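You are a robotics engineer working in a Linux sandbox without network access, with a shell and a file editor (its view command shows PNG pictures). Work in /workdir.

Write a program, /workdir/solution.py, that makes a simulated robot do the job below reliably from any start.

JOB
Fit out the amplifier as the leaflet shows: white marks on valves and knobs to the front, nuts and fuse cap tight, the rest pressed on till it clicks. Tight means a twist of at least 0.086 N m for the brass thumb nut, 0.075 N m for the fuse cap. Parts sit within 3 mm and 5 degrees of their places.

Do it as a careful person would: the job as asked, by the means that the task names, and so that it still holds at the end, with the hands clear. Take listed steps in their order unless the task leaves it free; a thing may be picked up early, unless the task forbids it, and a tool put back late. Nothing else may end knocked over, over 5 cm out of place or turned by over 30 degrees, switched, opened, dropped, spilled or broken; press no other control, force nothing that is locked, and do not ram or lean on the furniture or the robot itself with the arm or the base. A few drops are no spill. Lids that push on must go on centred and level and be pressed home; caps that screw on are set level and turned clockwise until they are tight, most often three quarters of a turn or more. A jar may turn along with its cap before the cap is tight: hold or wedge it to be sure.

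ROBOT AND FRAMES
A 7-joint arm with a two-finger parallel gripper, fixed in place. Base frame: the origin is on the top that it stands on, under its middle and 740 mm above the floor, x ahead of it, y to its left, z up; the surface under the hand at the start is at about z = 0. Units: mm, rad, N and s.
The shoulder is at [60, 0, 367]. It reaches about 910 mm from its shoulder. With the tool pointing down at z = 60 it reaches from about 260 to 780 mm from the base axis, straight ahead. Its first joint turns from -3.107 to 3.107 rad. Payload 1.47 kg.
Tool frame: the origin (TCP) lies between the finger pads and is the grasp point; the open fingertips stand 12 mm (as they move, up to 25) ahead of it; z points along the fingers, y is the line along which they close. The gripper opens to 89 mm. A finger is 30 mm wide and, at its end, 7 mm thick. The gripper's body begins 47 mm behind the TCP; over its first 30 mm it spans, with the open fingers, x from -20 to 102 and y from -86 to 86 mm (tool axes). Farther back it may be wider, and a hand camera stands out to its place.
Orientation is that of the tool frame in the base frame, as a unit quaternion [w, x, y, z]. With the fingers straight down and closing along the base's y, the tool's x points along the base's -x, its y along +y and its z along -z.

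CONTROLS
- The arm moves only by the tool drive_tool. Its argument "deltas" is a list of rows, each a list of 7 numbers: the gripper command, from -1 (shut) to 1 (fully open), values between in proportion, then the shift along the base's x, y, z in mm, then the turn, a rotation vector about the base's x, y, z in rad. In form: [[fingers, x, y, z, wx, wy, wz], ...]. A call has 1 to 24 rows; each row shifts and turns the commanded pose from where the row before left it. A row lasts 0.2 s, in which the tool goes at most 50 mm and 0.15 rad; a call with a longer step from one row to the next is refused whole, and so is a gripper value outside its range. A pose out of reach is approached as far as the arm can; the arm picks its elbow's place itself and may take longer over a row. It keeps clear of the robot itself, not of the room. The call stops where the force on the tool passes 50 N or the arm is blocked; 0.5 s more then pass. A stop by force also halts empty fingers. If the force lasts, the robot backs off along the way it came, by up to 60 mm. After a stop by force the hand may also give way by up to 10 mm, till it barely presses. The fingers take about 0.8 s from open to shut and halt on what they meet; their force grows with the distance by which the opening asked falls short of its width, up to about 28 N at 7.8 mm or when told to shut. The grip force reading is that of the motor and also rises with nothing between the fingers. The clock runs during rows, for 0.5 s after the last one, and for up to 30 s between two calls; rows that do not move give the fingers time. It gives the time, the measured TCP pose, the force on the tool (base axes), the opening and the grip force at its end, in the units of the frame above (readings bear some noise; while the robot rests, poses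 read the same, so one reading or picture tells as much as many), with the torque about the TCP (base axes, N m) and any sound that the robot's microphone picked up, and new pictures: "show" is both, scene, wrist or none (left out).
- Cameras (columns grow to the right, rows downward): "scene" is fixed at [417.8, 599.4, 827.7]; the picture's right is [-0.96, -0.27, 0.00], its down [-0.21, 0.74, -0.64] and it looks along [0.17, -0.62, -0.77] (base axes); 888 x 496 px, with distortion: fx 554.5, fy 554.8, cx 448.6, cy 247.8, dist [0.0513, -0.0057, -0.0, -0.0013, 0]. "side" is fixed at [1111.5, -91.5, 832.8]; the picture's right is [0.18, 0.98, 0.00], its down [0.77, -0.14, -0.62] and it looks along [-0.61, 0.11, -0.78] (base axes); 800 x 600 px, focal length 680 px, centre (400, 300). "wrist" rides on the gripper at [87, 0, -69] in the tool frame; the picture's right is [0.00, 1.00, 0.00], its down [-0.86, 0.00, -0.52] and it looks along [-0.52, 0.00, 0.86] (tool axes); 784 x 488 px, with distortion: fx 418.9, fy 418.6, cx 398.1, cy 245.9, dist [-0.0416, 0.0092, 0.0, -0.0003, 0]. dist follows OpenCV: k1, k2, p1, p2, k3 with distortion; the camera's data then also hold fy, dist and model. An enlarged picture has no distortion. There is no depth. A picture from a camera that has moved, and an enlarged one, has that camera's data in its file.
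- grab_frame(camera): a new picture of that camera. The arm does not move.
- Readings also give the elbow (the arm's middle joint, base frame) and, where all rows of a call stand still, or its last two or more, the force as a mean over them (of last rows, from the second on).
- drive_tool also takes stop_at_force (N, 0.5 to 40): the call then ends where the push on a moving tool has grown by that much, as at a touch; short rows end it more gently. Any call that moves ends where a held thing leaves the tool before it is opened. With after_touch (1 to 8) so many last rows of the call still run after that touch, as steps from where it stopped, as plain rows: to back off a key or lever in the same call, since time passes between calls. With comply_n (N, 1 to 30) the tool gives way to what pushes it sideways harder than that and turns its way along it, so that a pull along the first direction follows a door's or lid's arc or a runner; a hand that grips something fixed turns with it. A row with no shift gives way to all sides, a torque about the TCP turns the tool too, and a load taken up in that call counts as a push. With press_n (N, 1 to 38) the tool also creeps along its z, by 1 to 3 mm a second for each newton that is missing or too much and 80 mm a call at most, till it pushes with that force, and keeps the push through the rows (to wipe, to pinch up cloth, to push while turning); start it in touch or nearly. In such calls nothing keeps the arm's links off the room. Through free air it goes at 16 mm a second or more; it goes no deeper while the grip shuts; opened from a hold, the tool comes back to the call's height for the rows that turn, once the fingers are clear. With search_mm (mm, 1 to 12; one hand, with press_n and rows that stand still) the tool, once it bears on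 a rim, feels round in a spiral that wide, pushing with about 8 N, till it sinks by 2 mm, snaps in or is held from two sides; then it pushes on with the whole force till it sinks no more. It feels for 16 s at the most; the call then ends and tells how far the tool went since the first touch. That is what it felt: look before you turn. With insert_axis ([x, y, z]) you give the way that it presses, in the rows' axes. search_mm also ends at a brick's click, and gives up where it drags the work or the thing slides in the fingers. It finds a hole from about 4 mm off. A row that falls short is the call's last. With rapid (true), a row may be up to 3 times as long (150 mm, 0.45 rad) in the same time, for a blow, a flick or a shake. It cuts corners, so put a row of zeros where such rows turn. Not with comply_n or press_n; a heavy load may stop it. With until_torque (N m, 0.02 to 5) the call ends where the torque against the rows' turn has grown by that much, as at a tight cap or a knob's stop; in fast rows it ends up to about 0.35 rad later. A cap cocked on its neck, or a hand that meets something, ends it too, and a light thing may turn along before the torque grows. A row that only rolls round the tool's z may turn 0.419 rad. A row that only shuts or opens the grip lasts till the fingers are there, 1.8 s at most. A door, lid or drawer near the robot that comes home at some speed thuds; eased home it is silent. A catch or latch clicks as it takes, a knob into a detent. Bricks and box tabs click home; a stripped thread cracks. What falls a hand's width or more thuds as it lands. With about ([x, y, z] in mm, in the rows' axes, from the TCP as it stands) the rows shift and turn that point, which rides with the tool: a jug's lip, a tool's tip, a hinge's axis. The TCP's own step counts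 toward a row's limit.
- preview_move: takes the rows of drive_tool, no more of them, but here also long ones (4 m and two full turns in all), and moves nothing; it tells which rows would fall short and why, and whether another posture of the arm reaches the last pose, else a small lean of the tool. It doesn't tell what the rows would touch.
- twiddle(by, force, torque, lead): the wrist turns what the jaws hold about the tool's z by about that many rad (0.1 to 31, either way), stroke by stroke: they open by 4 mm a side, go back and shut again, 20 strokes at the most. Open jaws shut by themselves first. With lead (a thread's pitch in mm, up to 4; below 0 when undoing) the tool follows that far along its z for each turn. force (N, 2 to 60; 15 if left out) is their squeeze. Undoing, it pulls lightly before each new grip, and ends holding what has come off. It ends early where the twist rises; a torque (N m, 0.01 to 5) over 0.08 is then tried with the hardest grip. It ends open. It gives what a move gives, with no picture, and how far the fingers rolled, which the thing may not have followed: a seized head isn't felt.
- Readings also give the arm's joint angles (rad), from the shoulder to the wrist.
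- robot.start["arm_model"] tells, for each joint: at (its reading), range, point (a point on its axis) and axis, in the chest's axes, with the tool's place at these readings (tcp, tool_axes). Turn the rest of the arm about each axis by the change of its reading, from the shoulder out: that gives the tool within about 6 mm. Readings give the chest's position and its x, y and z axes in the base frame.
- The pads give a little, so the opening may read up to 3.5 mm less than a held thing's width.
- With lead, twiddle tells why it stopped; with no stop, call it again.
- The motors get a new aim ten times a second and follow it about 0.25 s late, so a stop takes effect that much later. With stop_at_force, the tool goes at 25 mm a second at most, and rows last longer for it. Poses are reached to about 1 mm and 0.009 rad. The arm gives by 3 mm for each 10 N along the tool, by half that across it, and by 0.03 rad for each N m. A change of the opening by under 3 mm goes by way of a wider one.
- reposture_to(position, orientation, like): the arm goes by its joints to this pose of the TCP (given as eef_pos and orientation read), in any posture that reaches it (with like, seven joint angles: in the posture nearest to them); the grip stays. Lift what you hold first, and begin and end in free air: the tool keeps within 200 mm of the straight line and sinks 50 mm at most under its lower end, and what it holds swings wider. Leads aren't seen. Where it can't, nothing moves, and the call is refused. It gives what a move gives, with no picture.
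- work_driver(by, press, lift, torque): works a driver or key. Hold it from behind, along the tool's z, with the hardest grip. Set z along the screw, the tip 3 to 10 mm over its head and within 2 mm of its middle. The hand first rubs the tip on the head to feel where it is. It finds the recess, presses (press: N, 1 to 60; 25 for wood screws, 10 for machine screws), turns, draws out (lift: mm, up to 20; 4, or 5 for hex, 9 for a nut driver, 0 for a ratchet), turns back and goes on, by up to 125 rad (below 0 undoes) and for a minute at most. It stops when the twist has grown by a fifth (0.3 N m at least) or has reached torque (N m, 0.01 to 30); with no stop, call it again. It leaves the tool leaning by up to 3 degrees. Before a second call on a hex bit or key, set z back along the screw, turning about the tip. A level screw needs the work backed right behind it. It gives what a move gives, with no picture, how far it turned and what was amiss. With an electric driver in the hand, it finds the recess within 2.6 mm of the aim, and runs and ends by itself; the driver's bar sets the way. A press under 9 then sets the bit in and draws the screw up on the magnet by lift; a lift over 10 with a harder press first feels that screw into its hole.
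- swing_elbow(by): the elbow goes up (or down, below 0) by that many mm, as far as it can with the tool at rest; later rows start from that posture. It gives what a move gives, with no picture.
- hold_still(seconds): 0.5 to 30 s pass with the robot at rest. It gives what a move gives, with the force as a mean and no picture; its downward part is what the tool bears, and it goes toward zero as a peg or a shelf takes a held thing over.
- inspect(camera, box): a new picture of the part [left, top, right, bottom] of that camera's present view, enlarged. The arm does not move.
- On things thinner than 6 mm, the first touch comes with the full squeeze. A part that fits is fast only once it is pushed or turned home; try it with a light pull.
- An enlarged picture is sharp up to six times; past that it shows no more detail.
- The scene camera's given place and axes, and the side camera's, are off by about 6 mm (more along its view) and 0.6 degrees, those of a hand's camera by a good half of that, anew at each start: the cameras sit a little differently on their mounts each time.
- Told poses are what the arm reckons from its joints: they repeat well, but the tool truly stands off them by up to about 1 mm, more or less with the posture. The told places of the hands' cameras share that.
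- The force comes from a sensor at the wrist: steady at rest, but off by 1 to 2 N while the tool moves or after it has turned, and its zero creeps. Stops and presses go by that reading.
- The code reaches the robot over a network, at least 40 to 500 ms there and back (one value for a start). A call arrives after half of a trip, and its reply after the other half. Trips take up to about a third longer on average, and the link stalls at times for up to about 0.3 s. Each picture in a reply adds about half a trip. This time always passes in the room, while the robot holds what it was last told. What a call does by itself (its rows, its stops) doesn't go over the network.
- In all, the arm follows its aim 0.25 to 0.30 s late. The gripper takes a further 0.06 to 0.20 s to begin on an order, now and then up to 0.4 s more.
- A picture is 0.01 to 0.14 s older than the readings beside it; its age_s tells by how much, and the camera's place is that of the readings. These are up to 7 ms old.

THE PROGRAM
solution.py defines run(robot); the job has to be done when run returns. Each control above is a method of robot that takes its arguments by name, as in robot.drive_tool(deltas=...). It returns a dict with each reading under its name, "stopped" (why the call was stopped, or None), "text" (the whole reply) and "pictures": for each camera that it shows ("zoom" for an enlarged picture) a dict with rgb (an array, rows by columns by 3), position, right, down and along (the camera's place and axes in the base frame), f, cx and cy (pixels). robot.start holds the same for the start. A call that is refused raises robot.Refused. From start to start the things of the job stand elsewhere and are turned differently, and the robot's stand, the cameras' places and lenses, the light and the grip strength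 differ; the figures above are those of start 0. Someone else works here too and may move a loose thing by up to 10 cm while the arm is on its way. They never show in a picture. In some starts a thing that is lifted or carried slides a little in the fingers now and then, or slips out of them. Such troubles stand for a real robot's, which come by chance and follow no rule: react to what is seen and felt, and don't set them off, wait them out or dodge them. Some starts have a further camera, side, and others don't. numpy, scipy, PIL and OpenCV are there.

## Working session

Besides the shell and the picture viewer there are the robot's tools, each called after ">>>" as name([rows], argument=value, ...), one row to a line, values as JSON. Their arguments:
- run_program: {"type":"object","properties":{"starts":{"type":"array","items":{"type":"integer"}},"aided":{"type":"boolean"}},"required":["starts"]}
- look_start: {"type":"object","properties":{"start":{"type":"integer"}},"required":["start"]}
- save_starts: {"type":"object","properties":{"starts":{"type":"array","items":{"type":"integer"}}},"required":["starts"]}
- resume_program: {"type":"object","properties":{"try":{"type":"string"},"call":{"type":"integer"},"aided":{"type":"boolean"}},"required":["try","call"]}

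Start 0 reads:
time: 0.0
eef_pos: [333.8, -209.7, 291.1]
orientation: [0.0, -0.001, 1.0, 0.0]
force: [0.0, 0.0, 0.0]
moment: [0.0, 0.0, 0.0]
opening: 88.8
grasp_force: 0.1
joint angles: [-0.867, -0.391, 0.201, 2.525, 0.091, 1.002, 2.41]
elbow: [25.9, 56.1, 657.0]
chest position: [-0.0, 0.1, 367.0]
chest axes: [[1.0, 0.0, 0.0], [0.0, 1.0, 0.0], [0.0, 0.0, 1.0]]
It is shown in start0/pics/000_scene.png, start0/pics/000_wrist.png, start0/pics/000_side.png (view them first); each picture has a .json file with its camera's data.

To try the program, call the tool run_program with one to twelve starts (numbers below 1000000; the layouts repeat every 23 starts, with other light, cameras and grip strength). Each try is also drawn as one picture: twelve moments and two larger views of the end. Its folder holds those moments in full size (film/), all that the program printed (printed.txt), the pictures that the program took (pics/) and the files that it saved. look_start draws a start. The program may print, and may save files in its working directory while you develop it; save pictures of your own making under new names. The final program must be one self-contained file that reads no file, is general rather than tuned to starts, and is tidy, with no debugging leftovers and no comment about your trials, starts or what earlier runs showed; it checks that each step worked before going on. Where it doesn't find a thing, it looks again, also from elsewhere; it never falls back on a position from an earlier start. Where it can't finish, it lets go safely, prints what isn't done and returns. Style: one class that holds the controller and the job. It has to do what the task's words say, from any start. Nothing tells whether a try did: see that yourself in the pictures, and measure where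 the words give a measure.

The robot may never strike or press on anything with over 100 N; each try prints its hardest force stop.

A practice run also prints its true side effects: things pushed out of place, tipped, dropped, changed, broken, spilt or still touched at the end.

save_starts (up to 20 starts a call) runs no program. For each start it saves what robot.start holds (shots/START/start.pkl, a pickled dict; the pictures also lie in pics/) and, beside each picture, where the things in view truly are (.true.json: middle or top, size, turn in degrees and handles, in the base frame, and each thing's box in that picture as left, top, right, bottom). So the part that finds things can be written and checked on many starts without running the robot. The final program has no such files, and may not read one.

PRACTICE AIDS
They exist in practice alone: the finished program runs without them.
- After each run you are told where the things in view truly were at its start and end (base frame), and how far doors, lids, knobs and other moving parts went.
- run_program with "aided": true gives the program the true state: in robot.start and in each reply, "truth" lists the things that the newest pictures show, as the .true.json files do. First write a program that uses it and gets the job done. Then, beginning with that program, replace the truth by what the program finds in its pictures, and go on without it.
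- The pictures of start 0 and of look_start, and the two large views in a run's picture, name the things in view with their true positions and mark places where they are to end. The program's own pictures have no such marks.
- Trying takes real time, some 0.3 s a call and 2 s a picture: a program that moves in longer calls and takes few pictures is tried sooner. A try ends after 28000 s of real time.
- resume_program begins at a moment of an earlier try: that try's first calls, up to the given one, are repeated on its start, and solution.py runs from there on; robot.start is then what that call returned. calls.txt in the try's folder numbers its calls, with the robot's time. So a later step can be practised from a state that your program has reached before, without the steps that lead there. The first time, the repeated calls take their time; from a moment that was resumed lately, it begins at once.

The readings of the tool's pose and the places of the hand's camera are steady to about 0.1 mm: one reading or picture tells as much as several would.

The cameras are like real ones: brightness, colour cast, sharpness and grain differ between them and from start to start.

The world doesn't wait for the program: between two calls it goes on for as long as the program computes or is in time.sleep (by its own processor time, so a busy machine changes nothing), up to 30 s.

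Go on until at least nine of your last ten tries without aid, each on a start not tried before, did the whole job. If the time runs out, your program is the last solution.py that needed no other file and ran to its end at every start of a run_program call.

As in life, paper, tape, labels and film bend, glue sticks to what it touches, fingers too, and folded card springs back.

```bash
cd /workdir; ls -laR . | head -50; cat start0/pics/*.json; nproc; free -g; python3 -V; pip list 2>/dev/null
```

```text
.:
total 16
drwxr-xr-x  4 agent agent 4096 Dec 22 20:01 .
drwxr-xr-x 22 root  root  4096 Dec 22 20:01 ..
drwxr-xr-x  2 agent agent 4096 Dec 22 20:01 pics
drwxr-xr-x  3 agent agent 4096 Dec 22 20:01 start0

./pics:
total 8
drwxr-xr-x 2 agent agent 4096 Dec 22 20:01 .
drwxr-xr-x 4 agent agent 4096 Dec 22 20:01 ..

./start0:
total 12
drwxr-xr-x 3 agent agent 4096 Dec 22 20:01 .
drwxr-xr-x 4 agent agent 4096 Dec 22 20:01 ..
drwxr-xr-x 2 agent agent 4096 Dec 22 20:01 pics

./start0/pics:
total 2020
drwxr-xr-x 2 agent agent   4096 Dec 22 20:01 .
drwxr-xr-x 3 agent agent   4096 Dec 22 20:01 ..
-rw-r--r-- 1 agent agent    273 Jan  1  1970 000_scene.json
-rw-r--r-- 1 agent agent 660467 Jan  1  1970 000_scene.png
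-rw-r--r-- 1 agent agent    193 Jan  1  1970 000_side.json
-rw-r--r-- 1 agent agent 743946 Jan  1  1970 000_side.png
-rw-r--r-- 1 agent agent    269 Jan  1  1970 000_wrist.json
-rw-r--r-- 1 agent agent 634915 Jan  1  1970 000_wrist.png
{"position": [417.8, 599.4, 827.7], "right": [-0.9637, -0.2668, 0.0], "down": [-0.2052, 0.7411, -0.6393], "along": [0.1706, -0.6161, -0.7689], "f": 554.5, "cx": 448.6, "cy": 247.8, "fy": 554.8, "dist": [0.0513, -0.0057, -0.0, -0.0013, 0], "model": "radial", "age_s": 0.125}{"position": [1111.5, -91.5, 832.8], "right": [0.184, 0.9829, 0.0], "down": [0.7686, -0.1439, -0.6233], "along": [-0.6126, 0.1147, -0.782], "f": 679.9, "cx": 400.0, "cy": 300.0, "age_s": 0.113}{"position": [247.0, -210.2, 359.6], "right": [-0.0003, 1.0, 0.0009], "down": [0.8562, -0.0002, 0.5167], "along": [0.5167, 0.001, -0.8562], "f": 418.9, "cx": 398.1, "cy": 245.9, "fy": 418.6, "dist": [-0.0416, 0.0092, 0.0, -0.0003, 0], "model": "radial", "age_s": 0.129}2
               total        used        free      shared  buff/cache   available
Mem:               3           0           3           0           0           3
Swap:              0           0           0
Python 3.13.15
```

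View /workdir/start0/pics/000_scene.png

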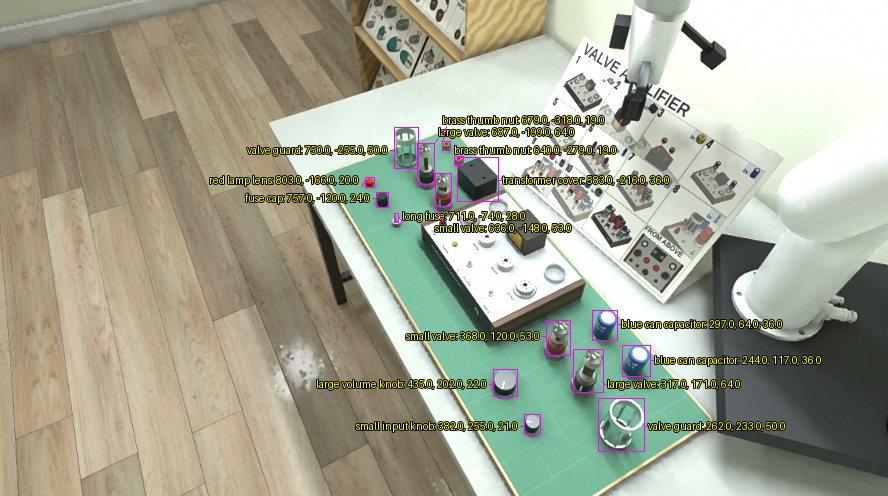

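View /workdir/start0/pics/000_wrist.png

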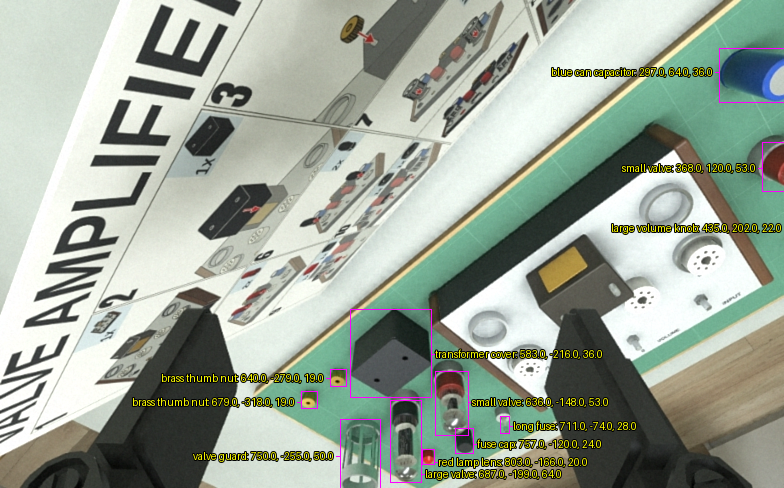

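View /workdir/start0/pics/000_side.png

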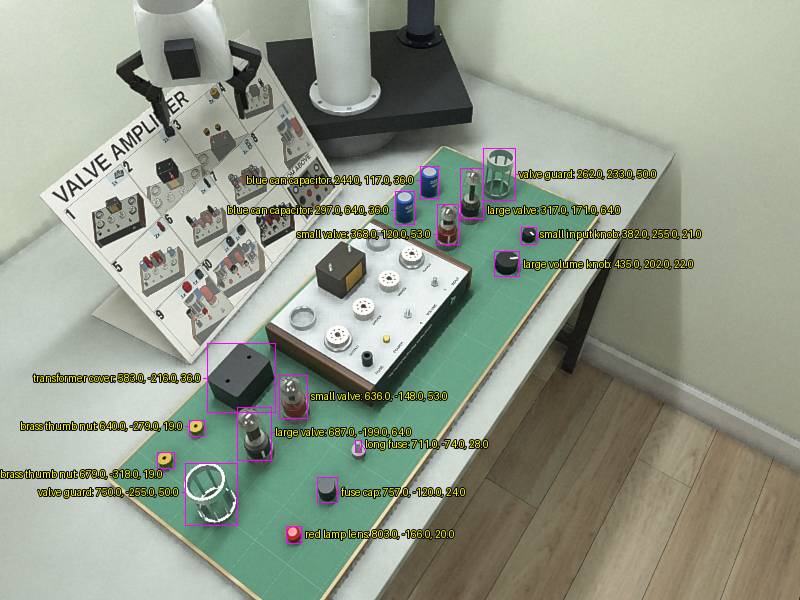

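>>> save_starts(starts=[0,1,2,3,4,5,6,7,8,9,10,11])

```text
shots/0: start.pkl, pics/000_scene.true.json, pics/000_wrist.true.json, pics/000_side.true.json
shots/1: start.pkl, pics/000_scene.true.json, pics/000_wrist.true.json, pics/000_side.true.json
shots/2: start.pkl, pics/000_scene.true.json, pics/000_wrist.true.json, pics/000_side.true.json
shots/3: start.pkl, pics/000_scene.true.json, pics/000_wrist.true.json, pics/000_side.true.json
shots/4: start.pkl, pics/000_scene.true.json, pics/000_wrist.true.json, pics/000_side.true.json
shots/5: start.pkl, pics/000_scene.true.json, pics/000_wrist.true.json, pics/000_side.true.json
shots/6: start.pkl, pics/000_scene.true.json, pics/000_wrist.true.json, pics/000_side.true.json
shots/7: start.pkl, pics/000_scene.true.json, pics/000_wrist.true.json, pics/000_side.true.json
shots/8: start.pkl, pics/000_scene.true.json, pics/000_wrist.true.json, pics/000_side.true.json
shots/9: start.pkl, pics/000_scene.true.json, pics/000_wrist.true.json, pics/000_side.true.json
shots/10: start.pkl, pics/000_scene.true.json, pics/000_wrist.true.json, pics/000_side.true.json
shots/11: start.pkl, pics/000_scene.true.json, pics/000_wrist.true.json, pics/000_side.true.json
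```

```bash
cd /workdir; python3 -c "
import numpy, scipy, cv2, PIL; print(numpy.__version__, scipy.__version__, cv2.__version__, PIL.__version__)"; python3 -c "import matplotlib" ; python3 -c "import sklearn"; python3 -c "import torch"; which gcc g++
```

```text
2.3.5 1.16.1 4.12.0 12.3.0Traceback (most recent call last):
  File "<string>", line 1, in <module>
    import matplotlib
ModuleNotFoundError: No module named 'matplotlib'
Traceback (most recent call last):
  File "<string>", line 1, in <module>
    import sklearn
ModuleNotFoundError: No module named 'sklearn'
Traceback (most recent call last):
  File "<string>", line 1, in <module>
    import torch
ModuleNotFoundError: No module named 'torch'
which: no gcc in (/usr/local/sbin:/usr/local/bin:/usr/sbin:/usr/bin:/sbin:/bin)
which: no g++ in (/usr/local/sbin:/usr/local/bin:/usr/sbin:/usr/bin:/sbin:/bin)
```

>>> save_starts(starts=[12,13,14,15,16,17,18,19,20,21,22])

```text
shots/12: start.pkl, pics/000_scene.true.json, pics/000_wrist.true.json, pics/000_side.true.json
shots/13: start.pkl, pics/000_scene.true.json, pics/000_wrist.true.json, pics/000_side.true.json
shots/14: start.pkl, pics/000_scene.true.json, pics/000_wrist.true.json, pics/000_side.true.json
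shots/15: start.pkl, pics/000_scene.true.json, pics/000_wrist.true.json, pics/000_side.true.json
shots/16: start.pkl, pics/000_scene.true.json, pics/000_wrist.true.json, pics/000_side.true.json
shots/17: start.pkl, pics/000_scene.true.json, pics/000_wrist.true.json, pics/000_side.true.json
shots/18: start.pkl, pics/000_scene.true.json, pics/000_wrist.true.json, pics/000_side.true.json
shots/19: start.pkl, pics/000_scene.true.json, pics/000_wrist.true.json, pics/000_side.true.json
shots/20: start.pkl, pics/000_scene.true.json, pics/000_wrist.true.json, pics/000_side.true.json
shots/21: start.pkl, pics/000_scene.true.json, pics/000_wrist.true.json, pics/000_side.true.json
shots/22: start.pkl, pics/000_scene.true.json, pics/000_wrist.true.json, pics/000_side.true.json
```

```bash
cd /workdir; cat shots/0/pics/000_scene.true.json; echo; python3 -c "
import pickle
d=pickle.load(open('shots/0/start.pkl','rb'))
for k,v in d.items():
    if k=='pictures':
        for c,p in v.items(): print(c,{a:(b if a!='rgb' else b.shape) for a,b in p.items()})
    else: print(k,':',v)
"; ls shots/*/pics | head -30
```

```text
{"time_s": 0.0, "things": [{"name": "transformer cover", "centre": [583.0, -216.0, 36.0], "size": [70.0, 54.0, 47.0], "yaw": 138.0, "tilt": 0, "foot_top_z": [12.0, 59.0], "box": [457, 157, 498, 201]}, {"name": "long fuse", "centre": [711.0, -74.0, 28.0], "size": [6.0, 6.0, 32.0], "yaw": 135.0, "tilt": 0, "foot_top_z": [12.0, 44.0], "box": [394, 213, 398, 222]}, {"name": "brass thumb nut", "centre": [640.0, -279.0, 19.0], "size": [18.0, 17.0, 14.0], "yaw": 135.0, "tilt": 0, "foot_top_z": [12.0, 26.0], "box": [454, 156, 463, 165]}, {"name": "blue can capacitor", "centre": [297.0, 64.0, 36.0], "size": [30.0, 30.0, 48.0], "yaw": 135.0, "tilt": 0, "foot_top_z": [12.0, 60.0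], "box": [592, 310, 617, 340]}, {"name": "small valve", "centre": [636.0, -148.0, 53.0], "size": [32.0, 31.0, 80.0], "yaw": 170.0, "tilt": 0, "foot_top_z": [13.0, 94.0], "box": [435, 173, 451, 206]}, {"name": "large valve", "centre": [687.0, -199.0, 64.0], "size": [34.0, 34.0, 102.0], "yaw": 114.0, "tilt": 0, "foot_top_z": [13.0, 116.0], "box": [417, 143, 434, 184]}, {"name": "valve guard", "centre": [750.0, -255.0, 50.0], "size": [45.0, 45.0, 76.0], "yaw": 135.0, "tilt": 0, "foot_top_z": [12.0, 88.0], "box": [394, 127, 418, 168]}, {"name": "brass thumb nut", "centre": [679.0, -318.0, 19.0], "size": [18.0, 17.0, 14.0], "yaw": 135.0, "tilt": 0, "foot_top_z": [12.0, 26.0], "box": [442, 141, 450, 150]}, {"name": "blue can capacitor", "centre": [244.0, 117.0, 36.0], "size": [30.0, 30.0, 48.0], "yaw": 135.0, "tilt": 0, "foot_top_z": [12.0, 60.0], "box": [622, 345, 650, 376]}, {"name": "small valve", "centre": [368.0, 120.0, 53.0], "size": [32.0, 31.0, 80.0], "yaw": 85.0, "tilt": 0, "foot_top_z": [13.0, 94.0], "box": [546, 320, 570, 355]}, {"name": "large valve", "centre": [317.0, 171.0, 64.0], "size": [34.0, 34.0, 102.0], "yaw": 165.0, "tilt": 0, "foot_top_z": [13.0, 116.0], "box": [573, 349, 603, 392]}, {"name": "valve guard", "centre": [262.0, 233.0, 50.0], "size": [45.0, 45.0, 76.0], "yaw": 135.0, "tilt": 0, "foot_top_z": [12.0, 88.0], "box": [598, 398, 644, 451]}, {"name": "fuse cap", "centre": [757.0, -120.0, 24.0], "size": [22.0, 22.0, 24.0], "yaw": 135.0, "tilt": 0, "foot_top_z": [12.0, 36.0], "box": [376, 192, 388, 207]}, {"name": "red lamp lens", "centre": [803.0, -166.0, 20.0], "size": [17.0, 17.0, 15.0], "yaw": 135.0, "tilt": 0, "foot_top_z": [12.0, 27.0], "box": [365, 177, 374, 187]}, {"name": "large volume knob", "centre": [435.0, 202.0, 22.0], "size": [36.0, 36.0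, 20.0], "yaw": 175.0, "tilt": 0, "foot_top_z": [12.0, 32.0], "box": [493, 369, 517, 396]}, {"name": "small input knob", "centre": [382.0, 255.0, 21.0], "size": [22.0, 22.0, 18.0], "yaw": 110.0, "tilt": 0, "foot_top_z": [12.0, 30.0], "box": [524, 414, 540, 434]}]}
stopped : None
text : time: 0.0
eef_pos: [333.8, -209.7, 291.1]
orientation: [0.0, -0.001, 1.0, 0.0]
force: [0.0, 0.0, 0.0]
moment: [0.0, 0.0, 0.0]
opening: 88.8
grasp_force: 0.1
joint angles: [-0.867, -0.391, 0.201, 2.525, 0.091, 1.002, 2.41]
elbow: [25.9, 56.1, 657.0]
chest position: [-0.0, 0.1, 367.0]
chest axes: [[1.0, 0.0, 0.0], [0.0, 1.0, 0.0], [0.0, 0.0, 1.0]]
time : 0.0
eef_pos : [333.8, -209.7, 291.1]
orientation : [0.0, -0.001, 1.0, 0.0]
force : [0.0, 0.0, 0.0]
moment : [0.0, 0.0, 0.0]
opening : 88.8
grasp_force : 0.1
joint angles : [-0.867, -0.391, 0.201, 2.525, 0.091, 1.002, 2.41]
elbow : [25.9, 56.1, 657.0]
chest position : [-0.0, 0.1, 367.0]
chest axes : [[1.0, 0.0, 0.0], [0.0, 1.0, 0.0], [0.0, 0.0, 1.0]]
scene {'position': array([417.8, 599.4, 827.7]), 'right': array([-0.9637, -0.2668,  0.    ]), 'down': array([-0.2052,  0.7411, -0.6393]), 'along': array([ 0.1706, -0.6161, -0.7689]), 'f': 554.5, 'cx': 448.6, 'cy': 247.8, 'fy': 554.8, 'dist': array([ 0.0513, -0.0057, -0.    , -0.0013,  0.    ]), 'model': 'radial', 'age_s': 0.125, 'rgb': (496, 888, 3)}
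wrist {'position': array([ 247. , -210.2,  359.6]), 'right': array([-3.e-04,  1.e+00,  9.e-04]), 'down': array([ 8.562e-01, -2.000e-04,  5.167e-01]), 'along': array([ 0.5167,  0.001 , -0.8562]), 'f': 418.9, 'cx': 398.1, 'cy': 245.9, 'fy': 418.6, 'dist': array([-0.0416,  0.0092,  0.    , -0.0003,  0.    ]), 'model': 'radial', 'age_s': 0.129, 'rgb': (488, 784, 3)}
side {'position': array([1111.5,  -91.5,  832.8]), 'right': array([0.184 , 0.9829, 0.    ]), 'down': array([ 0.7686, -0.1439, -0.6233]), 'along': array([-0.6126,  0.1147, -0.782 ]), 'f': 679.9, 'cx': 400.0, 'cy': 300.0, 'age_s': 0.113, 'rgb': (600, 800, 3)}
arm_model : {'at': [-0.86708, -0.39148, 0.20106, 2.52549, 0.09093, 1.00252, 2.4103], 'range': [[-3.05433, 3.05433], [-2.02458, 2.05949], [-3.05433, 3.05433], [-0.05236, 3.15905], [-3.05433, 3.05433], [-1.65806, 3.10669], [-3.05433, 3.05433]], 'point': [[60.0, 0.0, 0.0], [60.0, 0.0, 0.0], [-12.3, 85.2, 270.9], [26.4, 55.8, 290.5], [277.2, -159.1, 171.1], [277.2, -159.1, 171.1], [333.8, -209.8, 74.1]], 'axis': [[0.0, 0.0, 1.0], [0.7624, 0.6471, 0.0], [-0.2469, 0.2909, 0.9243], [0.6276, 0.7748, -0.0762], [0.6281, -0.5618, -0.5384], [0.6668, 0.7452, 0.0003], [0.0001, 0.0004, -1.0]], 'slides': [False, False, False, False, False, False, False], 'tcp': [333.9, -209.7, -75.7], 'tool_axes': [[-1.0, -0.0014, -0.0001], [-0.0014, 1.0, 0.0004], [0.0001, 0.0004, -1.0]]}
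shots/0/pics:
000_scene.json
000_scene.png
000_scene.true.json
000_side.json
000_side.png
000_side.true.json
000_wrist.json
000_wrist.png
000_wrist.true.json

shots/1/pics:
000_scene.json
000_scene.png
000_scene.true.json
000_side.json
000_side.png
000_side.true.json
000_wrist.json
000_wrist.png
000_wrist.true.json

shots/10/pics:
000_scene.json
000_scene.png
000_scene.true.json
000_side.json
000_side.png
000_side.true.json
000_wrist.json
```

```bash
cd /workdir; mkdir -p view; python3 -c "
import pickle,cv2,numpy as np,json
ims=[]
for s in range(23):
    d=pickle.load(open(f'shots/{s}/start.pkl','rb'))
    p=d['pictures']
    print(s,d['eef_pos'],d['orientation'],d['joint angles'],d['chest position'])
    print('    ',{c:(q['rgb'].shape[:2],q['f'],np.round(q['position']).tolist()) for c,q in p.items()})
    im=cv2.resize(p['scene']['rgb'][:,:,::-1],(500,300),interpolation=cv2.INTER_AREA).copy()
    cv2.putText(im,str(s),(5,25),0,0.8,(0,0,255),2)
    ims.append(im)
ims.append(ims[0]*0)
for k in range(2):
    cv2.imwrite(f'view/m{k}.png',np.vstack([np.hstack(ims[k*12+r*3:k*12+r*3+3]) for r in range(4)]))
"
```

```text
0 [333.8, -209.7, 291.1] [0.0, -0.001, 1.0, 0.0] [-0.867, -0.391, 0.201, 2.525, 0.091, 1.002, 2.41] [-0.0, 0.1, 367.0]
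     {'scene': ((496, 888), 554.5, [418.0, 599.0, 828.0]), 'wrist': ((488, 784), 418.9, [247.0, -210.0, 360.0]), 'side': ((600, 800), 679.9, [1112.0, -92.0, 833.0])}
1 [277.9, -237.5, 351.9] [0.0, 0.0, 1.0, 0.0] [-0.939, -0.527, 0.093, 2.456, 0.051, 1.213, 2.265] [0.1, -0.1, 367.0]
     {'scene': ((496, 888), 529.8, [1039.0, -264.0, 864.0]), 'wrist': ((488, 784), 418.9, [191.0, -237.0, 420.0]), 'side': ((600, 800), 824.2, [576.0, 816.0, 1125.0])}
2 [458.5, 64.1, 288.5] [0.0, 0.0, 1.0, 0.0] [1.522, -0.592, -1.222, 2.307, -0.616, 1.143, -2.492] [-0.1, -0.3, 366.7]
     {'scene': ((496, 888), 536.0, [1098.0, -318.0, 778.0]), 'wrist': ((488, 784), 418.9, [372.0, 64.0, 357.0]), 'side': ((600, 800), 824.2, [1588.0, -156.0, 1432.0])}
3 [347.1, -265.5, 339.4] [0.0, -0.001, 1.0, 0.001] [-0.853, -0.271, 0.098, 2.283, 0.03, 1.129, 2.368] [0.0, -0.1, 367.1]
     {'scene': ((496, 888), 586.5, [1233.0, 48.0, 682.0]), 'wrist': ((488, 784), 418.9, [261.0, -266.0, 408.0]), 'side': ((600, 800), 651.7, [280.0, 521.0, 844.0])}
4 [397.4, -236.9, 357.1] [0.0, -0.002, 1.0, -0.001] [-0.738, -0.211, 0.117, 2.176, 0.026, 1.173, 2.505] [0.1, -0.1, 366.9]
     {'scene': ((496, 888), 521.7, [1105.0, -106.0, 848.0]), 'wrist': ((488, 784), 418.9, [311.0, -237.0, 426.0]), 'side': ((600, 800), 708.7, [466.0, 537.0, 899.0])}
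5 [452.3, -99.7, 282.6] [0.0, -0.001, 1.0, -0.001] [-1.803, -0.951, 1.274, 2.274, 0.916, 1.372, 2.176] [-0.1, 0.3, 367.0]
     {'scene': ((496, 888), 558.5, [1192.0, -240.0, 738.0]), 'wrist': ((488, 784), 418.9, [366.0, -100.0, 352.0]), 'side': ((600, 800), 824.2, [1732.0, -486.0, 1196.0])}
6 [354.8, 138.5, 291.1] [0.0, 0.0, 1.0, 0.0] [1.005, -0.527, -0.525, 2.574, -0.295, 1.054, -2.452] [0.0, 0.1, 367.0]
     {'scene': ((496, 888), 559.3, [1184.0, -204.0, 779.0]), 'wrist': ((488, 784), 418.9, [268.0, 138.0, 360.0]), 'side': ((600, 800), 764.7, [580.0, 721.0, 779.0])}
7 [371.4, 145.8, 289.0] [0.0, 0.001, 1.0, 0.001] [1.009, -0.449, -0.536, 2.527, -0.26, 1.023, -2.484] [-0.2, 0.2, 367.1]
     {'scene': ((496, 888), 595.8, [1231.0, -33.0, 764.0]), 'wrist': ((488, 784), 418.9, [284.0, 146.0, 358.0]), 'side': ((600, 800), 824.2, [1803.0, -104.0, 1244.0])}
8 [469.5, 48.1, 325.2] [0.0, -0.001, 1.0, 0.0] [1.527, -0.649, -1.192, 2.204, -0.627, 1.274, -2.513] [0.1, -0.2, 367.0]
     {'scene': ((496, 888), 606.7, [1290.0, -73.0, 678.0]), 'wrist': ((488, 784), 418.9, [383.0, 48.0, 394.0]), 'side': ((600, 800), 731.5, [438.0, 610.0, 864.0])}
9 [455.3, 70.1, 382.8] [0.0, 0.0, 1.0, -0.001] [1.546, -0.688, -1.058, 2.108, -0.592, 1.443, -2.449] [-0.1, 0.0, 367.0]
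     {'scene': ((496, 888), 596.0, [488.0, 656.0, 819.0]), 'wrist': ((488, 784), 418.9, [369.0, 70.0, 451.0]), 'side': ((600, 800), 665.0, [1046.0, -95.0, 914.0])}
10 [344.0, -374.7, 292.3] [-0.001, -0.001, 1.0, 0.0] [-0.923, 0.04, 0.0, 2.098, 0.0, 1.005, 2.218] [0.1, 0.0, 367.1]
     {'scene': ((496, 888), 549.7, [1184.0, -158.0, 733.0]), 'wrist': ((488, 784), 418.9, [257.0, -375.0, 361.0]), 'side': ((600, 800), 669.9, [393.0, 520.0, 890.0])}
11 [485.0, 91.4, 312.8] [0.0, -0.001, 1.0, 0.0] [1.815, -0.791, -1.312, 2.136, -0.782, 1.344, -2.321] [-0.0, -0.0, 366.9]
     {'scene': ((496, 888), 577.1, [1263.0, -219.0, 647.0]), 'wrist': ((488, 784), 418.9, [398.0, 91.0, 381.0]), 'side': ((600, 800), 824.2, [1620.0, -353.0, 1366.0])}
12 [391.5, 363.2, 358.4] [0.0, 0.0, 1.0, 0.0] [0.733, 0.054, 0.099, 1.887, -0.005, 1.201, -2.307] [0.0, -0.0, 366.9]
     {'scene': ((496, 888), 460.3, [976.0, -272.0, 896.0]), 'wrist': ((488, 784), 418.9, [305.0, 363.0, 427.0]), 'side': ((600, 800), 824.2, [1503.0, -194.0, 1494.0])}
13 [451.5, -102.9, 380.6] [0.0, -0.001, 1.0, 0.0] [-1.752, -0.82, 1.093, 2.089, 0.709, 1.525, 2.271] [0.2, -0.1, 366.9]
     {'scene': ((496, 888), 583.0, [1267.0, -124.0, 669.0]), 'wrist': ((488, 784), 418.9, [365.0, -103.0, 449.0]), 'side': ((600, 800), 824.2, [1839.0, -252.0, 1141.0])}
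14 [455.2, -80.0, 324.7] [-0.001, -0.003, 1.0, 0.001] [-1.745, -0.939, 1.183, 2.204, 0.848, 1.47, 2.238] [-0.2, -0.1, 366.9]
     {'scene': ((496, 888), 529.8, [1070.0, -350.0, 778.0]), 'wrist': ((488, 784), 418.9, [368.0, -81.0, 394.0]), 'side': ((600, 800), 740.9, [447.0, 670.0, 778.0])}
15 [304.8, -327.1, 381.0] [0.0, -0.001, 1.0, 0.0] [-1.037, -0.234, 0.099, 2.131, 0.024, 1.244, 2.19] [-0.2, 0.1, 367.0]
     {'scene': ((496, 888), 573.9, [1105.0, -504.0, 681.0]), 'wrist': ((488, 784), 418.9, [218.0, -327.0, 450.0]), 'side': ((600, 800), 824.2, [1859.0, -415.0, 1072.0])}
16 [470.0, 253.6, 284.3] [0.0, 0.0, 1.0, 0.0] [0.201, 0.091, 0.363, 2.066, -0.038, 0.99, -2.559] [-0.1, -0.1, 367.1]
     {'scene': ((496, 888), 563.2, [1229.0, -283.0, 644.0]), 'wrist': ((488, 784), 418.9, [383.0, 254.0, 353.0]), 'side': ((600, 800), 710.5, [593.0, 785.0, 644.0])}
17 [461.1, -44.0, 281.0] [0.0, -0.001, 1.0, 0.0] [-1.637, -0.894, 1.278, 2.286, 0.878, 1.326, 2.342] [0.1, 0.1, 366.9]
     {'scene': ((496, 888), 652.7, [1336.0, -256.0, 1112.0]), 'wrist': ((488, 784), 418.9, [375.0, -44.0, 349.0]), 'side': ((600, 800), 777.0, [567.0, 645.0, 854.0])}
18 [453.7, -17.0, 321.0] [0.0, 0.0, 1.0, 0.0] [-1.67, 0.958, 1.979, 2.243, -0.855, 1.468, -2.477] [0.0, 0.1, 366.9]
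     {'scene': ((496, 888), 591.7, [1166.0, 55.0, 798.0]), 'wrist': ((488, 784), 418.9, [367.0, -17.0, 389.0]), 'side': ((600, 800), 610.6, [806.0, -537.0, 801.0])}
19 [430.2, 316.7, 358.6] [0.0, -0.001, 1.0, 0.0] [0.606, 0.038, 0.105, 1.904, -0.003, 1.199, -2.431] [-0.2, 0.1, 367.1]
     {'scene': ((496, 888), 652.7, [1274.0, -203.0, 1164.0]), 'wrist': ((488, 784), 418.9, [343.0, 316.0, 427.0]), 'side': ((600, 800), 641.0, [595.0, -540.0, 849.0])}
20 [445.4, -155.0, 292.9] [-0.001, 0.0, 1.0, 0.0] [-0.834, -0.154, 0.436, 2.295, 0.077, 0.99, 2.698] [-0.1, -0.1, 367.0]
     {'scene': ((496, 888), 510.4, [1061.0, 2.0, 917.0]), 'wrist': ((488, 784), 418.9, [359.0, -155.0, 362.0]), 'side': ((600, 800), 702.6, [416.0, 526.0, 920.0])}
21 [454.0, 87.5, 288.4] [-0.001, -0.001, 1.0, 0.0] [1.562, -0.562, -1.213, 2.309, -0.586, 1.126, -2.456] [0.3, -0.1, 366.8]
     {'scene': ((496, 888), 530.7, [1061.0, -308.0, 817.0]), 'wrist': ((488, 784), 418.9, [368.0, 87.0, 357.0]), 'side': ((600, 800), 710.8, [460.0, 531.0, 912.0])}
22 [438.7, 4.2, 344.0] [0.001, 0.001, 1.0, 0.0] [1.377, -0.834, -1.058, 2.26, -0.71, 1.422, -2.51] [0.1, 0.1, 366.9]
     {'scene': ((496, 888), 570.0, [1089.0, -327.0, 775.0]), 'wrist': ((488, 784), 418.9, [350.0, 4.0, 412.0]), 'side': ((600, 800), 824.2, [1739.0, -202.0, 1270.0])}
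```

View /workdir/view/m0.png

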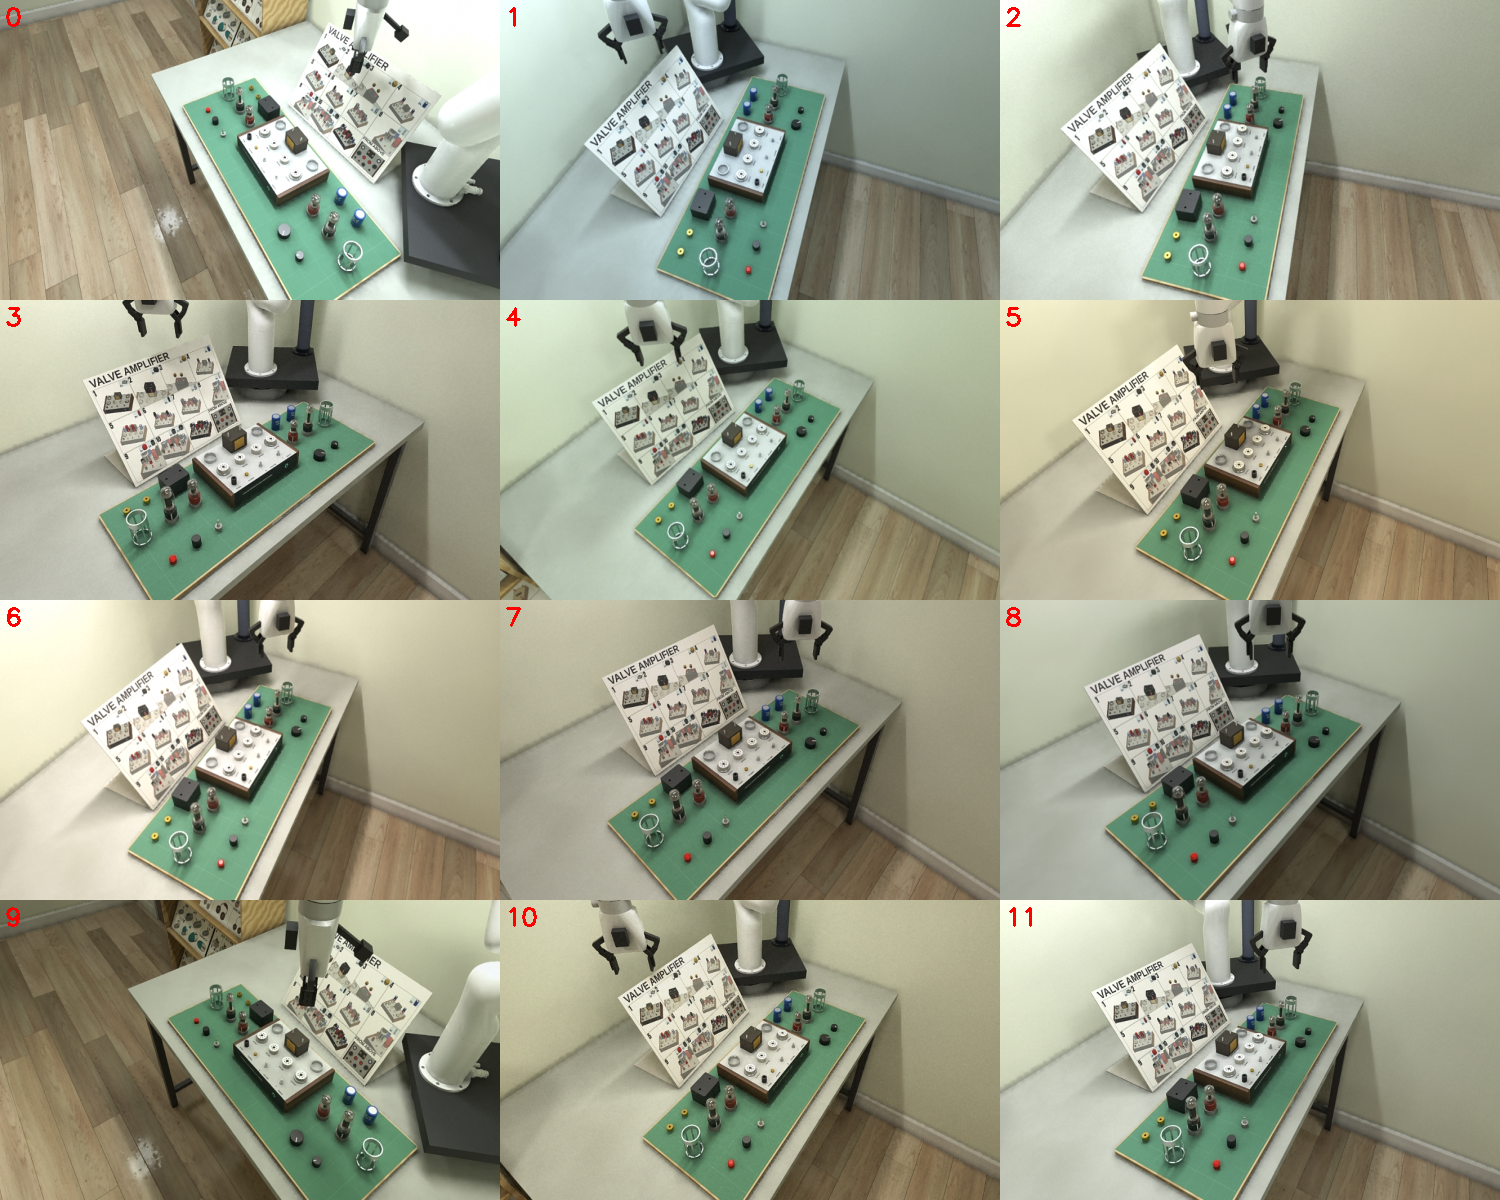

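View /workdir/view/m1.png

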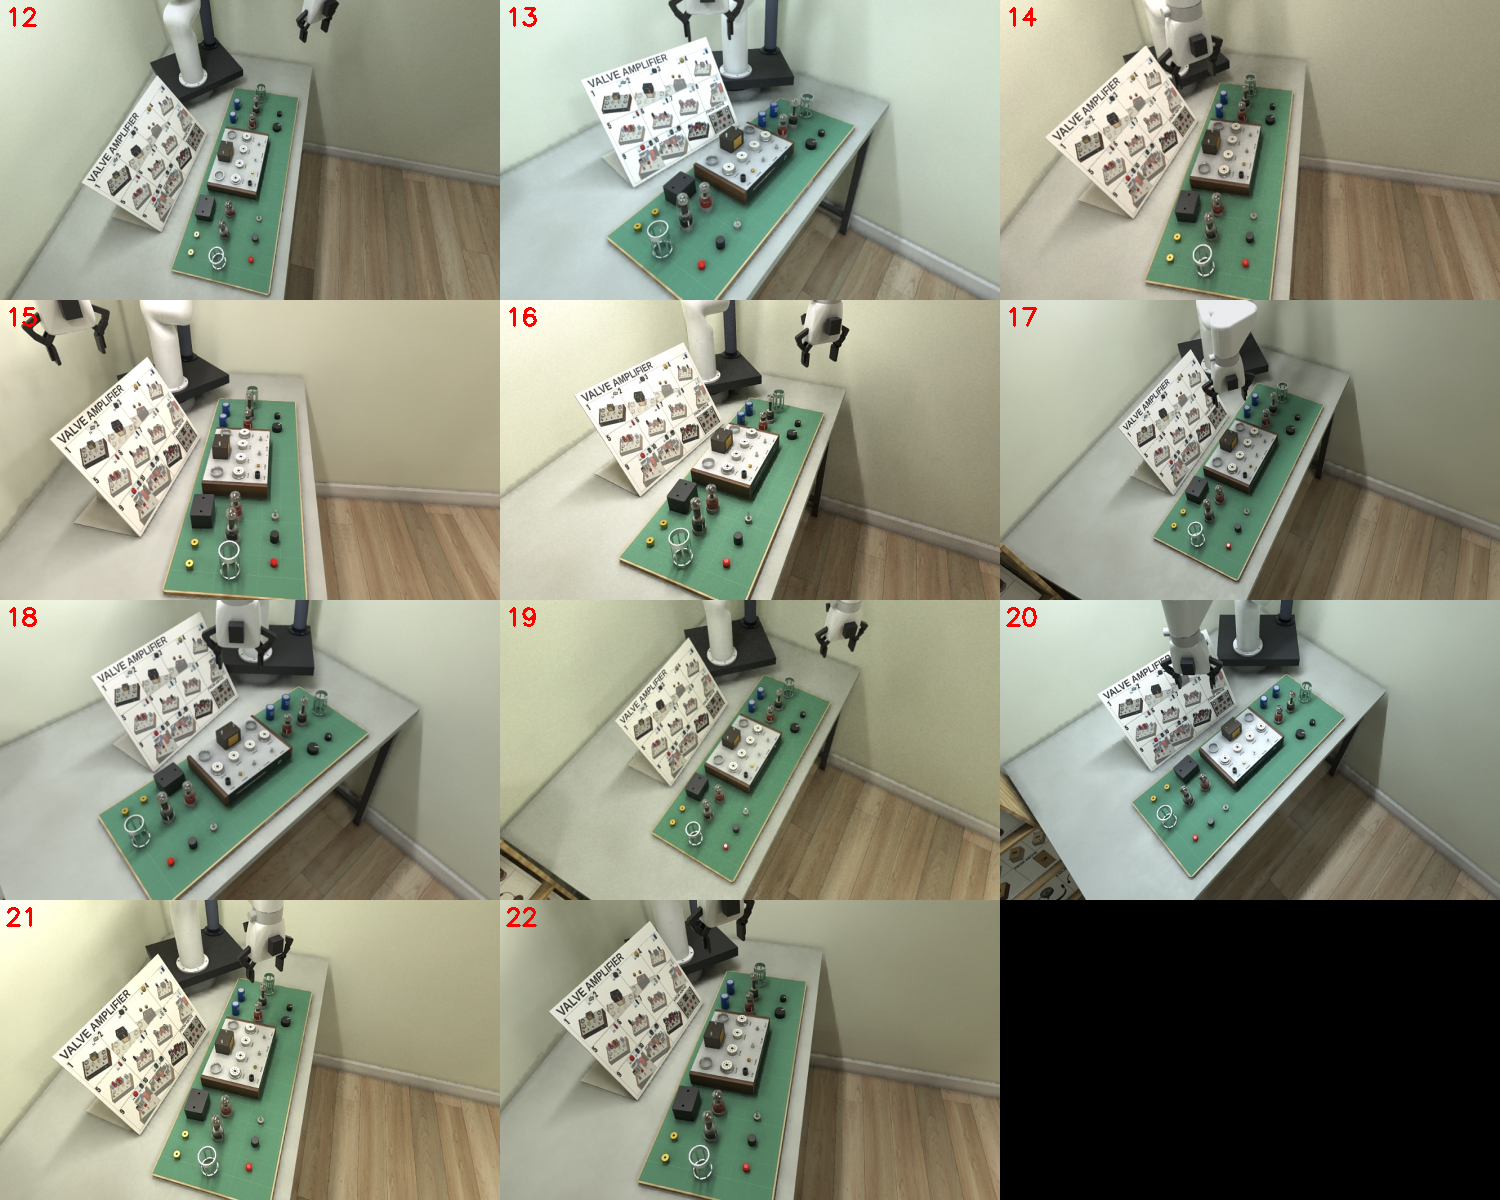

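```bash
cd /workdir; python3 -c "
import json,numpy as np
np.set_printoptions(linewidth=250,suppress=True)
for s in range(23):
    T={}
    for c in ['scene','side','wrist']:
        for t in json.load(open(f'shots/{s}/pics/000_{c}.true.json'))['things']:
            T[(t['name'],tuple(t['centre']))]=t
    L=list(T.values())
    g=[t for t in L if t['name']=='valve guard']
    a=np.radians(g[0]['yaw']); R=np.array([[np.cos(a),np.sin(a)],[-np.sin(a),np.cos(a)]])
    o=(np.array(g[0]['centre'][:2])+np.array(g[1]['centre'][:2]))/2
    print(s,len(L),g[0]['yaw'],o,g[0]['foot_top_z'],'maxr',max(np.hypot(*t['centre'][:2]) for t in L).round(),'minr',min(np.hypot(*t['centre'][:2]) for t in L).round())
    print('   ',' '.join('%s(%d,%d,%d)'%(t['name'].split()[0][:2]+t['name'].split()[-1][:2],*(R@(np.array(t['centre'][:2])-o)),t['yaw']-g[0]['yaw']) for t in L))
"
```

```text
0 16 135.0 [506. -11.] [12.0, 88.0] maxr 820.0 minr 271.0
    trco(-199,90,3) lofu(-189,-100,0) brnu(-284,94,0) blca(200,94,0) smva(-188,4,35) lava(-260,4,-21) vagu(-345,0,0) brnu(-339,94,0) blca(275,94,0) smva(190,4,-50) lava(262,4,30) vagu(345,0,0) fuca(-254,-100,0) rele(-319,-100,0) lakn(200,-100,40) smkn(275,-100,-25)
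1 16 135.0 [506.  -10.5] [12.0, 88.0] maxr 820.0 minr 271.0
    trco(-199,90,3) lofu(-189,-100,0) brnu(-284,95,0) blca(200,95,0) smva(-189,5,35) lava(-261,5,-21) vagu(-344,0,0) brnu(-339,95,0) blca(275,95,0) smva(189,5,-50) lava(261,5,30) vagu(344,0,0) fuca(-254,-100,0) rele(-319,-100,0) lakn(200,-100,40) smkn(275,-100,-25)
2 16 135.0 [506.  -10.5] [12.0, 88.0] maxr 820.0 minr 271.0
    trco(-199,90,3) lofu(-189,-100,0) brnu(-284,95,0) blca(200,95,0) smva(-189,5,35) lava(-261,5,-21) vagu(-344,0,0) brnu(-339,95,0) blca(275,95,0) smva(189,5,-50) lava(261,5,30) vagu(344,0,0) fuca(-254,-100,0) rele(-319,-100,0) lakn(200,-100,40) smkn(275,-100,-25)
3 16 135.0 [506.  -10.5] [12.0, 88.0] maxr 820.0 minr 271.0
    trco(-199,90,3) lofu(-189,-100,0) brnu(-284,95,0) blca(200,95,0) smva(-189,5,35) lava(-261,5,-21) vagu(-344,0,0) brnu(-339,95,0) blca(275,95,0) smva(189,5,-50) lava(261,5,30) vagu(344,0,0) fuca(-254,-100,0) rele(-319,-100,0) lakn(200,-100,40) smkn(275,-100,-25)
4 16 135.0 [506.  -10.5] [12.0, 88.0] maxr 820.0 minr 271.0
    trco(-199,90,3) lofu(-189,-100,0) brnu(-284,95,0) blca(200,95,0) smva(-189,5,35) lava(-261,5,-21) vagu(-344,0,0) brnu(-339,95,0) blca(275,95,0) smva(189,5,-50) lava(261,5,30) vagu(344,0,0) fuca(-254,-100,0) rele(-319,-100,0) lakn(200,-100,40) smkn(275,-100,-25)
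5 16 135.0 [506.  -10.5] [12.0, 88.0] maxr 820.0 minr 271.0
    trco(-199,90,3) lofu(-189,-100,0) brnu(-284,95,0) blca(200,95,0) smva(-189,5,35) lava(-261,5,-21) vagu(-344,0,0) brnu(-339,95,0) blca(275,95,0) smva(189,5,-50) lava(261,5,30) vagu(344,0,0) fuca(-254,-100,0) rele(-319,-100,0) lakn(200,-100,40) smkn(275,-100,-25)
6 16 135.0 [506.  -10.5] [12.0, 88.0] maxr 820.0 minr 271.0
    trco(-199,90,3) lofu(-189,-100,0) brnu(-284,95,0) blca(200,95,0) smva(-189,5,35) lava(-261,5,-21) vagu(-344,0,0) brnu(-339,95,0) blca(275,95,0) smva(189,5,-50) lava(261,5,30) vagu(344,0,0) fuca(-254,-100,0) rele(-319,-100,0) lakn(200,-100,40) smkn(275,-100,-25)
7 16 135.0 [506.  -10.5] [12.0, 88.0] maxr 820.0 minr 271.0
    trco(-199,90,3) lofu(-189,-100,0) brnu(-284,95,0) blca(200,95,0) smva(-189,5,35) lava(-261,5,-21) vagu(-344,0,0) brnu(-339,95,0) blca(275,95,0) smva(189,5,-50) lava(261,5,30) vagu(344,0,0) fuca(-254,-100,0) rele(-319,-100,0) lakn(200,-100,40) smkn(275,-100,-25)
8 16 135.0 [506.  -10.5] [12.0, 88.0] maxr 820.0 minr 271.0
    trco(-199,90,3) lofu(-189,-100,0) brnu(-284,95,0) blca(200,95,0) smva(-189,5,35) lava(-261,5,-21) vagu(-344,0,0) brnu(-339,95,0) blca(275,95,0) smva(189,5,-50) lava(261,5,30) vagu(344,0,0) fuca(-254,-100,0) rele(-319,-100,0) lakn(200,-100,40) smkn(275,-100,-25)
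9 16 135.0 [506.  -10.5] [12.0, 88.0] maxr 820.0 minr 271.0
    trco(-199,90,3) lofu(-189,-100,0) brnu(-284,95,0) blca(200,95,0) smva(-189,5,35) lava(-261,5,-21) vagu(-344,0,0) brnu(-339,95,0) blca(275,95,0) smva(189,5,-50) lava(261,5,30) vagu(344,0,0) fuca(-254,-100,0) rele(-319,-100,0) lakn(200,-100,40) smkn(275,-100,-25)
10 16 135.0 [506.  -10.5] [12.0, 88.0] maxr 820.0 minr 271.0
    trco(-199,90,3) lofu(-189,-100,0) brnu(-284,95,0) blca(200,95,0) smva(-189,5,35) lava(-261,5,-21) vagu(-344,0,0) brnu(-339,95,0) blca(275,95,0) smva(189,5,-50) lava(261,5,30) vagu(344,0,0) fuca(-254,-100,0) rele(-319,-100,0) lakn(200,-100,40) smkn(275,-100,-25)
11 16 135.0 [506.  -10.5] [12.0, 88.0] maxr 820.0 minr 271.0
    trco(-199,90,3) lofu(-189,-100,0) brnu(-284,95,0) blca(200,95,0) smva(-189,5,35) lava(-261,5,-21) vagu(-344,0,0) brnu(-339,95,0) blca(275,95,0) smva(189,5,-50) lava(261,5,30) vagu(344,0,0) fuca(-254,-100,0) rele(-319,-100,0) lakn(200,-100,40) smkn(275,-100,-25)
12 16 135.0 [506.  -10.5] [12.0, 88.0] maxr 820.0 minr 271.0
    trco(-199,90,3) lofu(-189,-100,0) brnu(-284,95,0) blca(200,95,0) smva(-189,5,35) lava(-261,5,-21) vagu(-344,0,0) brnu(-339,95,0) blca(275,95,0) smva(189,5,-50) lava(261,5,30) vagu(344,0,0) fuca(-254,-100,0) rele(-319,-100,0) lakn(200,-100,40) smkn(275,-100,-25)
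13 16 135.0 [506.  -10.5] [12.0, 88.0] maxr 820.0 minr 271.0
    trco(-199,90,3) lofu(-189,-100,0) brnu(-284,95,0) blca(200,95,0) smva(-189,5,35) lava(-261,5,-21) vagu(-344,0,0) brnu(-339,95,0) blca(275,95,0) smva(189,5,-50) lava(261,5,30) vagu(344,0,0) fuca(-254,-100,0) rele(-319,-100,0) lakn(200,-100,40) smkn(275,-100,-25)
14 16 135.0 [506.  -10.5] [12.0, 88.0] maxr 820.0 minr 271.0
    trco(-199,90,3) lofu(-189,-100,0) brnu(-284,95,0) blca(200,95,0) smva(-189,5,35) lava(-261,5,-21) vagu(-344,0,0) brnu(-339,95,0) blca(275,95,0) smva(189,5,-50) lava(261,5,30) vagu(344,0,0) fuca(-254,-100,0) rele(-319,-100,0) lakn(200,-100,40) smkn(275,-100,-25)
15 16 135.0 [506.  -10.5] [12.0, 88.0] maxr 820.0 minr 271.0
    trco(-199,90,3) lofu(-189,-100,0) brnu(-284,95,0) blca(200,95,0) smva(-189,5,35) lava(-261,5,-21) vagu(-344,0,0) brnu(-339,95,0) blca(275,95,0) smva(189,5,-50) lava(261,5,30) vagu(344,0,0) fuca(-254,-100,0) rele(-319,-100,0) lakn(200,-100,40) smkn(275,-100,-25)
16 16 135.0 [506.  -10.5] [12.0, 88.0] maxr 820.0 minr 271.0
    trco(-199,90,3) lofu(-189,-100,0) brnu(-284,95,0) blca(200,95,0) smva(-189,5,35) lava(-261,5,-21) vagu(-344,0,0) brnu(-339,95,0) blca(275,95,0) smva(189,5,-50) lava(261,5,30) vagu(344,0,0) fuca(-254,-100,0) rele(-319,-100,0) lakn(200,-100,40) smkn(275,-100,-25)
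17 16 135.0 [506.  -10.5] [12.0, 88.0] maxr 820.0 minr 271.0
    trco(-199,90,3) lofu(-189,-100,0) brnu(-284,95,0) blca(200,95,0) smva(-189,5,35) lava(-261,5,-21) vagu(-344,0,0) brnu(-339,95,0) blca(275,95,0) smva(189,5,-50) lava(261,5,30) vagu(344,0,0) fuca(-254,-100,0) rele(-319,-100,0) lakn(200,-100,40) smkn(275,-100,-25)
18 16 135.0 [506.  -10.5] [12.0, 88.0] maxr 820.0 minr 271.0
    trco(-199,90,3) lofu(-189,-100,0) brnu(-284,95,0) blca(200,95,0) smva(-189,5,35) lava(-261,5,-21) vagu(-344,0,0) brnu(-339,95,0) blca(275,95,0) smva(189,5,-50) lava(261,5,30) vagu(344,0,0) fuca(-254,-100,0) rele(-319,-100,0) lakn(200,-100,40) smkn(275,-100,-25)
19 16 135.0 [506.  -10.5] [12.0, 88.0] maxr 820.0 minr 271.0
    trco(-199,90,3) lofu(-189,-100,0) brnu(-284,95,0) blca(200,95,0) smva(-189,5,35) lava(-261,5,-21) vagu(-344,0,0) brnu(-339,95,0) blca(275,95,0) smva(189,5,-50) lava(261,5,30) vagu(344,0,0) fuca(-254,-100,0) rele(-319,-100,0) lakn(200,-100,40) smkn(275,-100,-25)
20 16 135.0 [506.  -10.5] [12.0, 88.0] maxr 820.0 minr 271.0
    trco(-199,90,3) lofu(-189,-100,0) brnu(-284,95,0) blca(200,95,0) smva(-189,5,35) lava(-261,5,-21) vagu(-344,0,0) brnu(-339,95,0) blca(275,95,0) smva(189,5,-50) lava(261,5,30) vagu(344,0,0) fuca(-254,-100,0) rele(-319,-100,0) lakn(200,-100,40) smkn(275,-100,-25)
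21 16 135.0 [506.  -10.5] [12.0, 88.0] maxr 820.0 minr 271.0
    trco(-199,90,3) lofu(-189,-100,0) brnu(-284,95,0) blca(200,95,0) smva(-189,5,35) lava(-261,5,-21) vagu(-344,0,0) brnu(-339,95,0) blca(275,95,0) smva(189,5,-50) lava(261,5,30) vagu(344,0,0) fuca(-254,-100,0) rele(-319,-100,0) lakn(200,-100,40) smkn(275,-100,-25)
22 16 135.0 [506.  -10.5] [12.0, 88.0] maxr 820.0 minr 271.0
    trco(-199,90,3) lofu(-189,-100,0) brnu(-284,95,0) blca(200,95,0) smva(-189,5,35) lava(-261,5,-21) vagu(-344,0,0) brnu(-339,95,0) blca(275,95,0) smva(189,5,-50) lava(261,5,30) vagu(344,0,0) fuca(-254,-100,0) rele(-319,-100,0) lakn(200,-100,40) smkn(275,-100,-25)
```

>>> look_start(start=18)

```text
time: 0.0
eef_pos: [453.7, -17.0, 321.0]
orientation: [0.0, 0.0, 1.0, 0.0]
force: [0.0, 0.0, 0.0]
moment: [0.0, 0.0, 0.0]
opening: 88.7
grasp_force: 0.0
joint angles: [-1.67, 0.958, 1.979, 2.243, -0.855, 1.468, -2.477]
elbow: [86.1, -231.0, 553.1]
chest position: [0.0, 0.1, 366.9]
chest axes: [[1.0, 0.0004, 0.0], [-0.0004, 1.0, 0.0], [0.0, 0.0, 1.0]]
pictures: runs/003_start18/pics/000_scene.png, runs/003_start18/pics/000_wrist.png, runs/003_start18/pics/000_side.png
```

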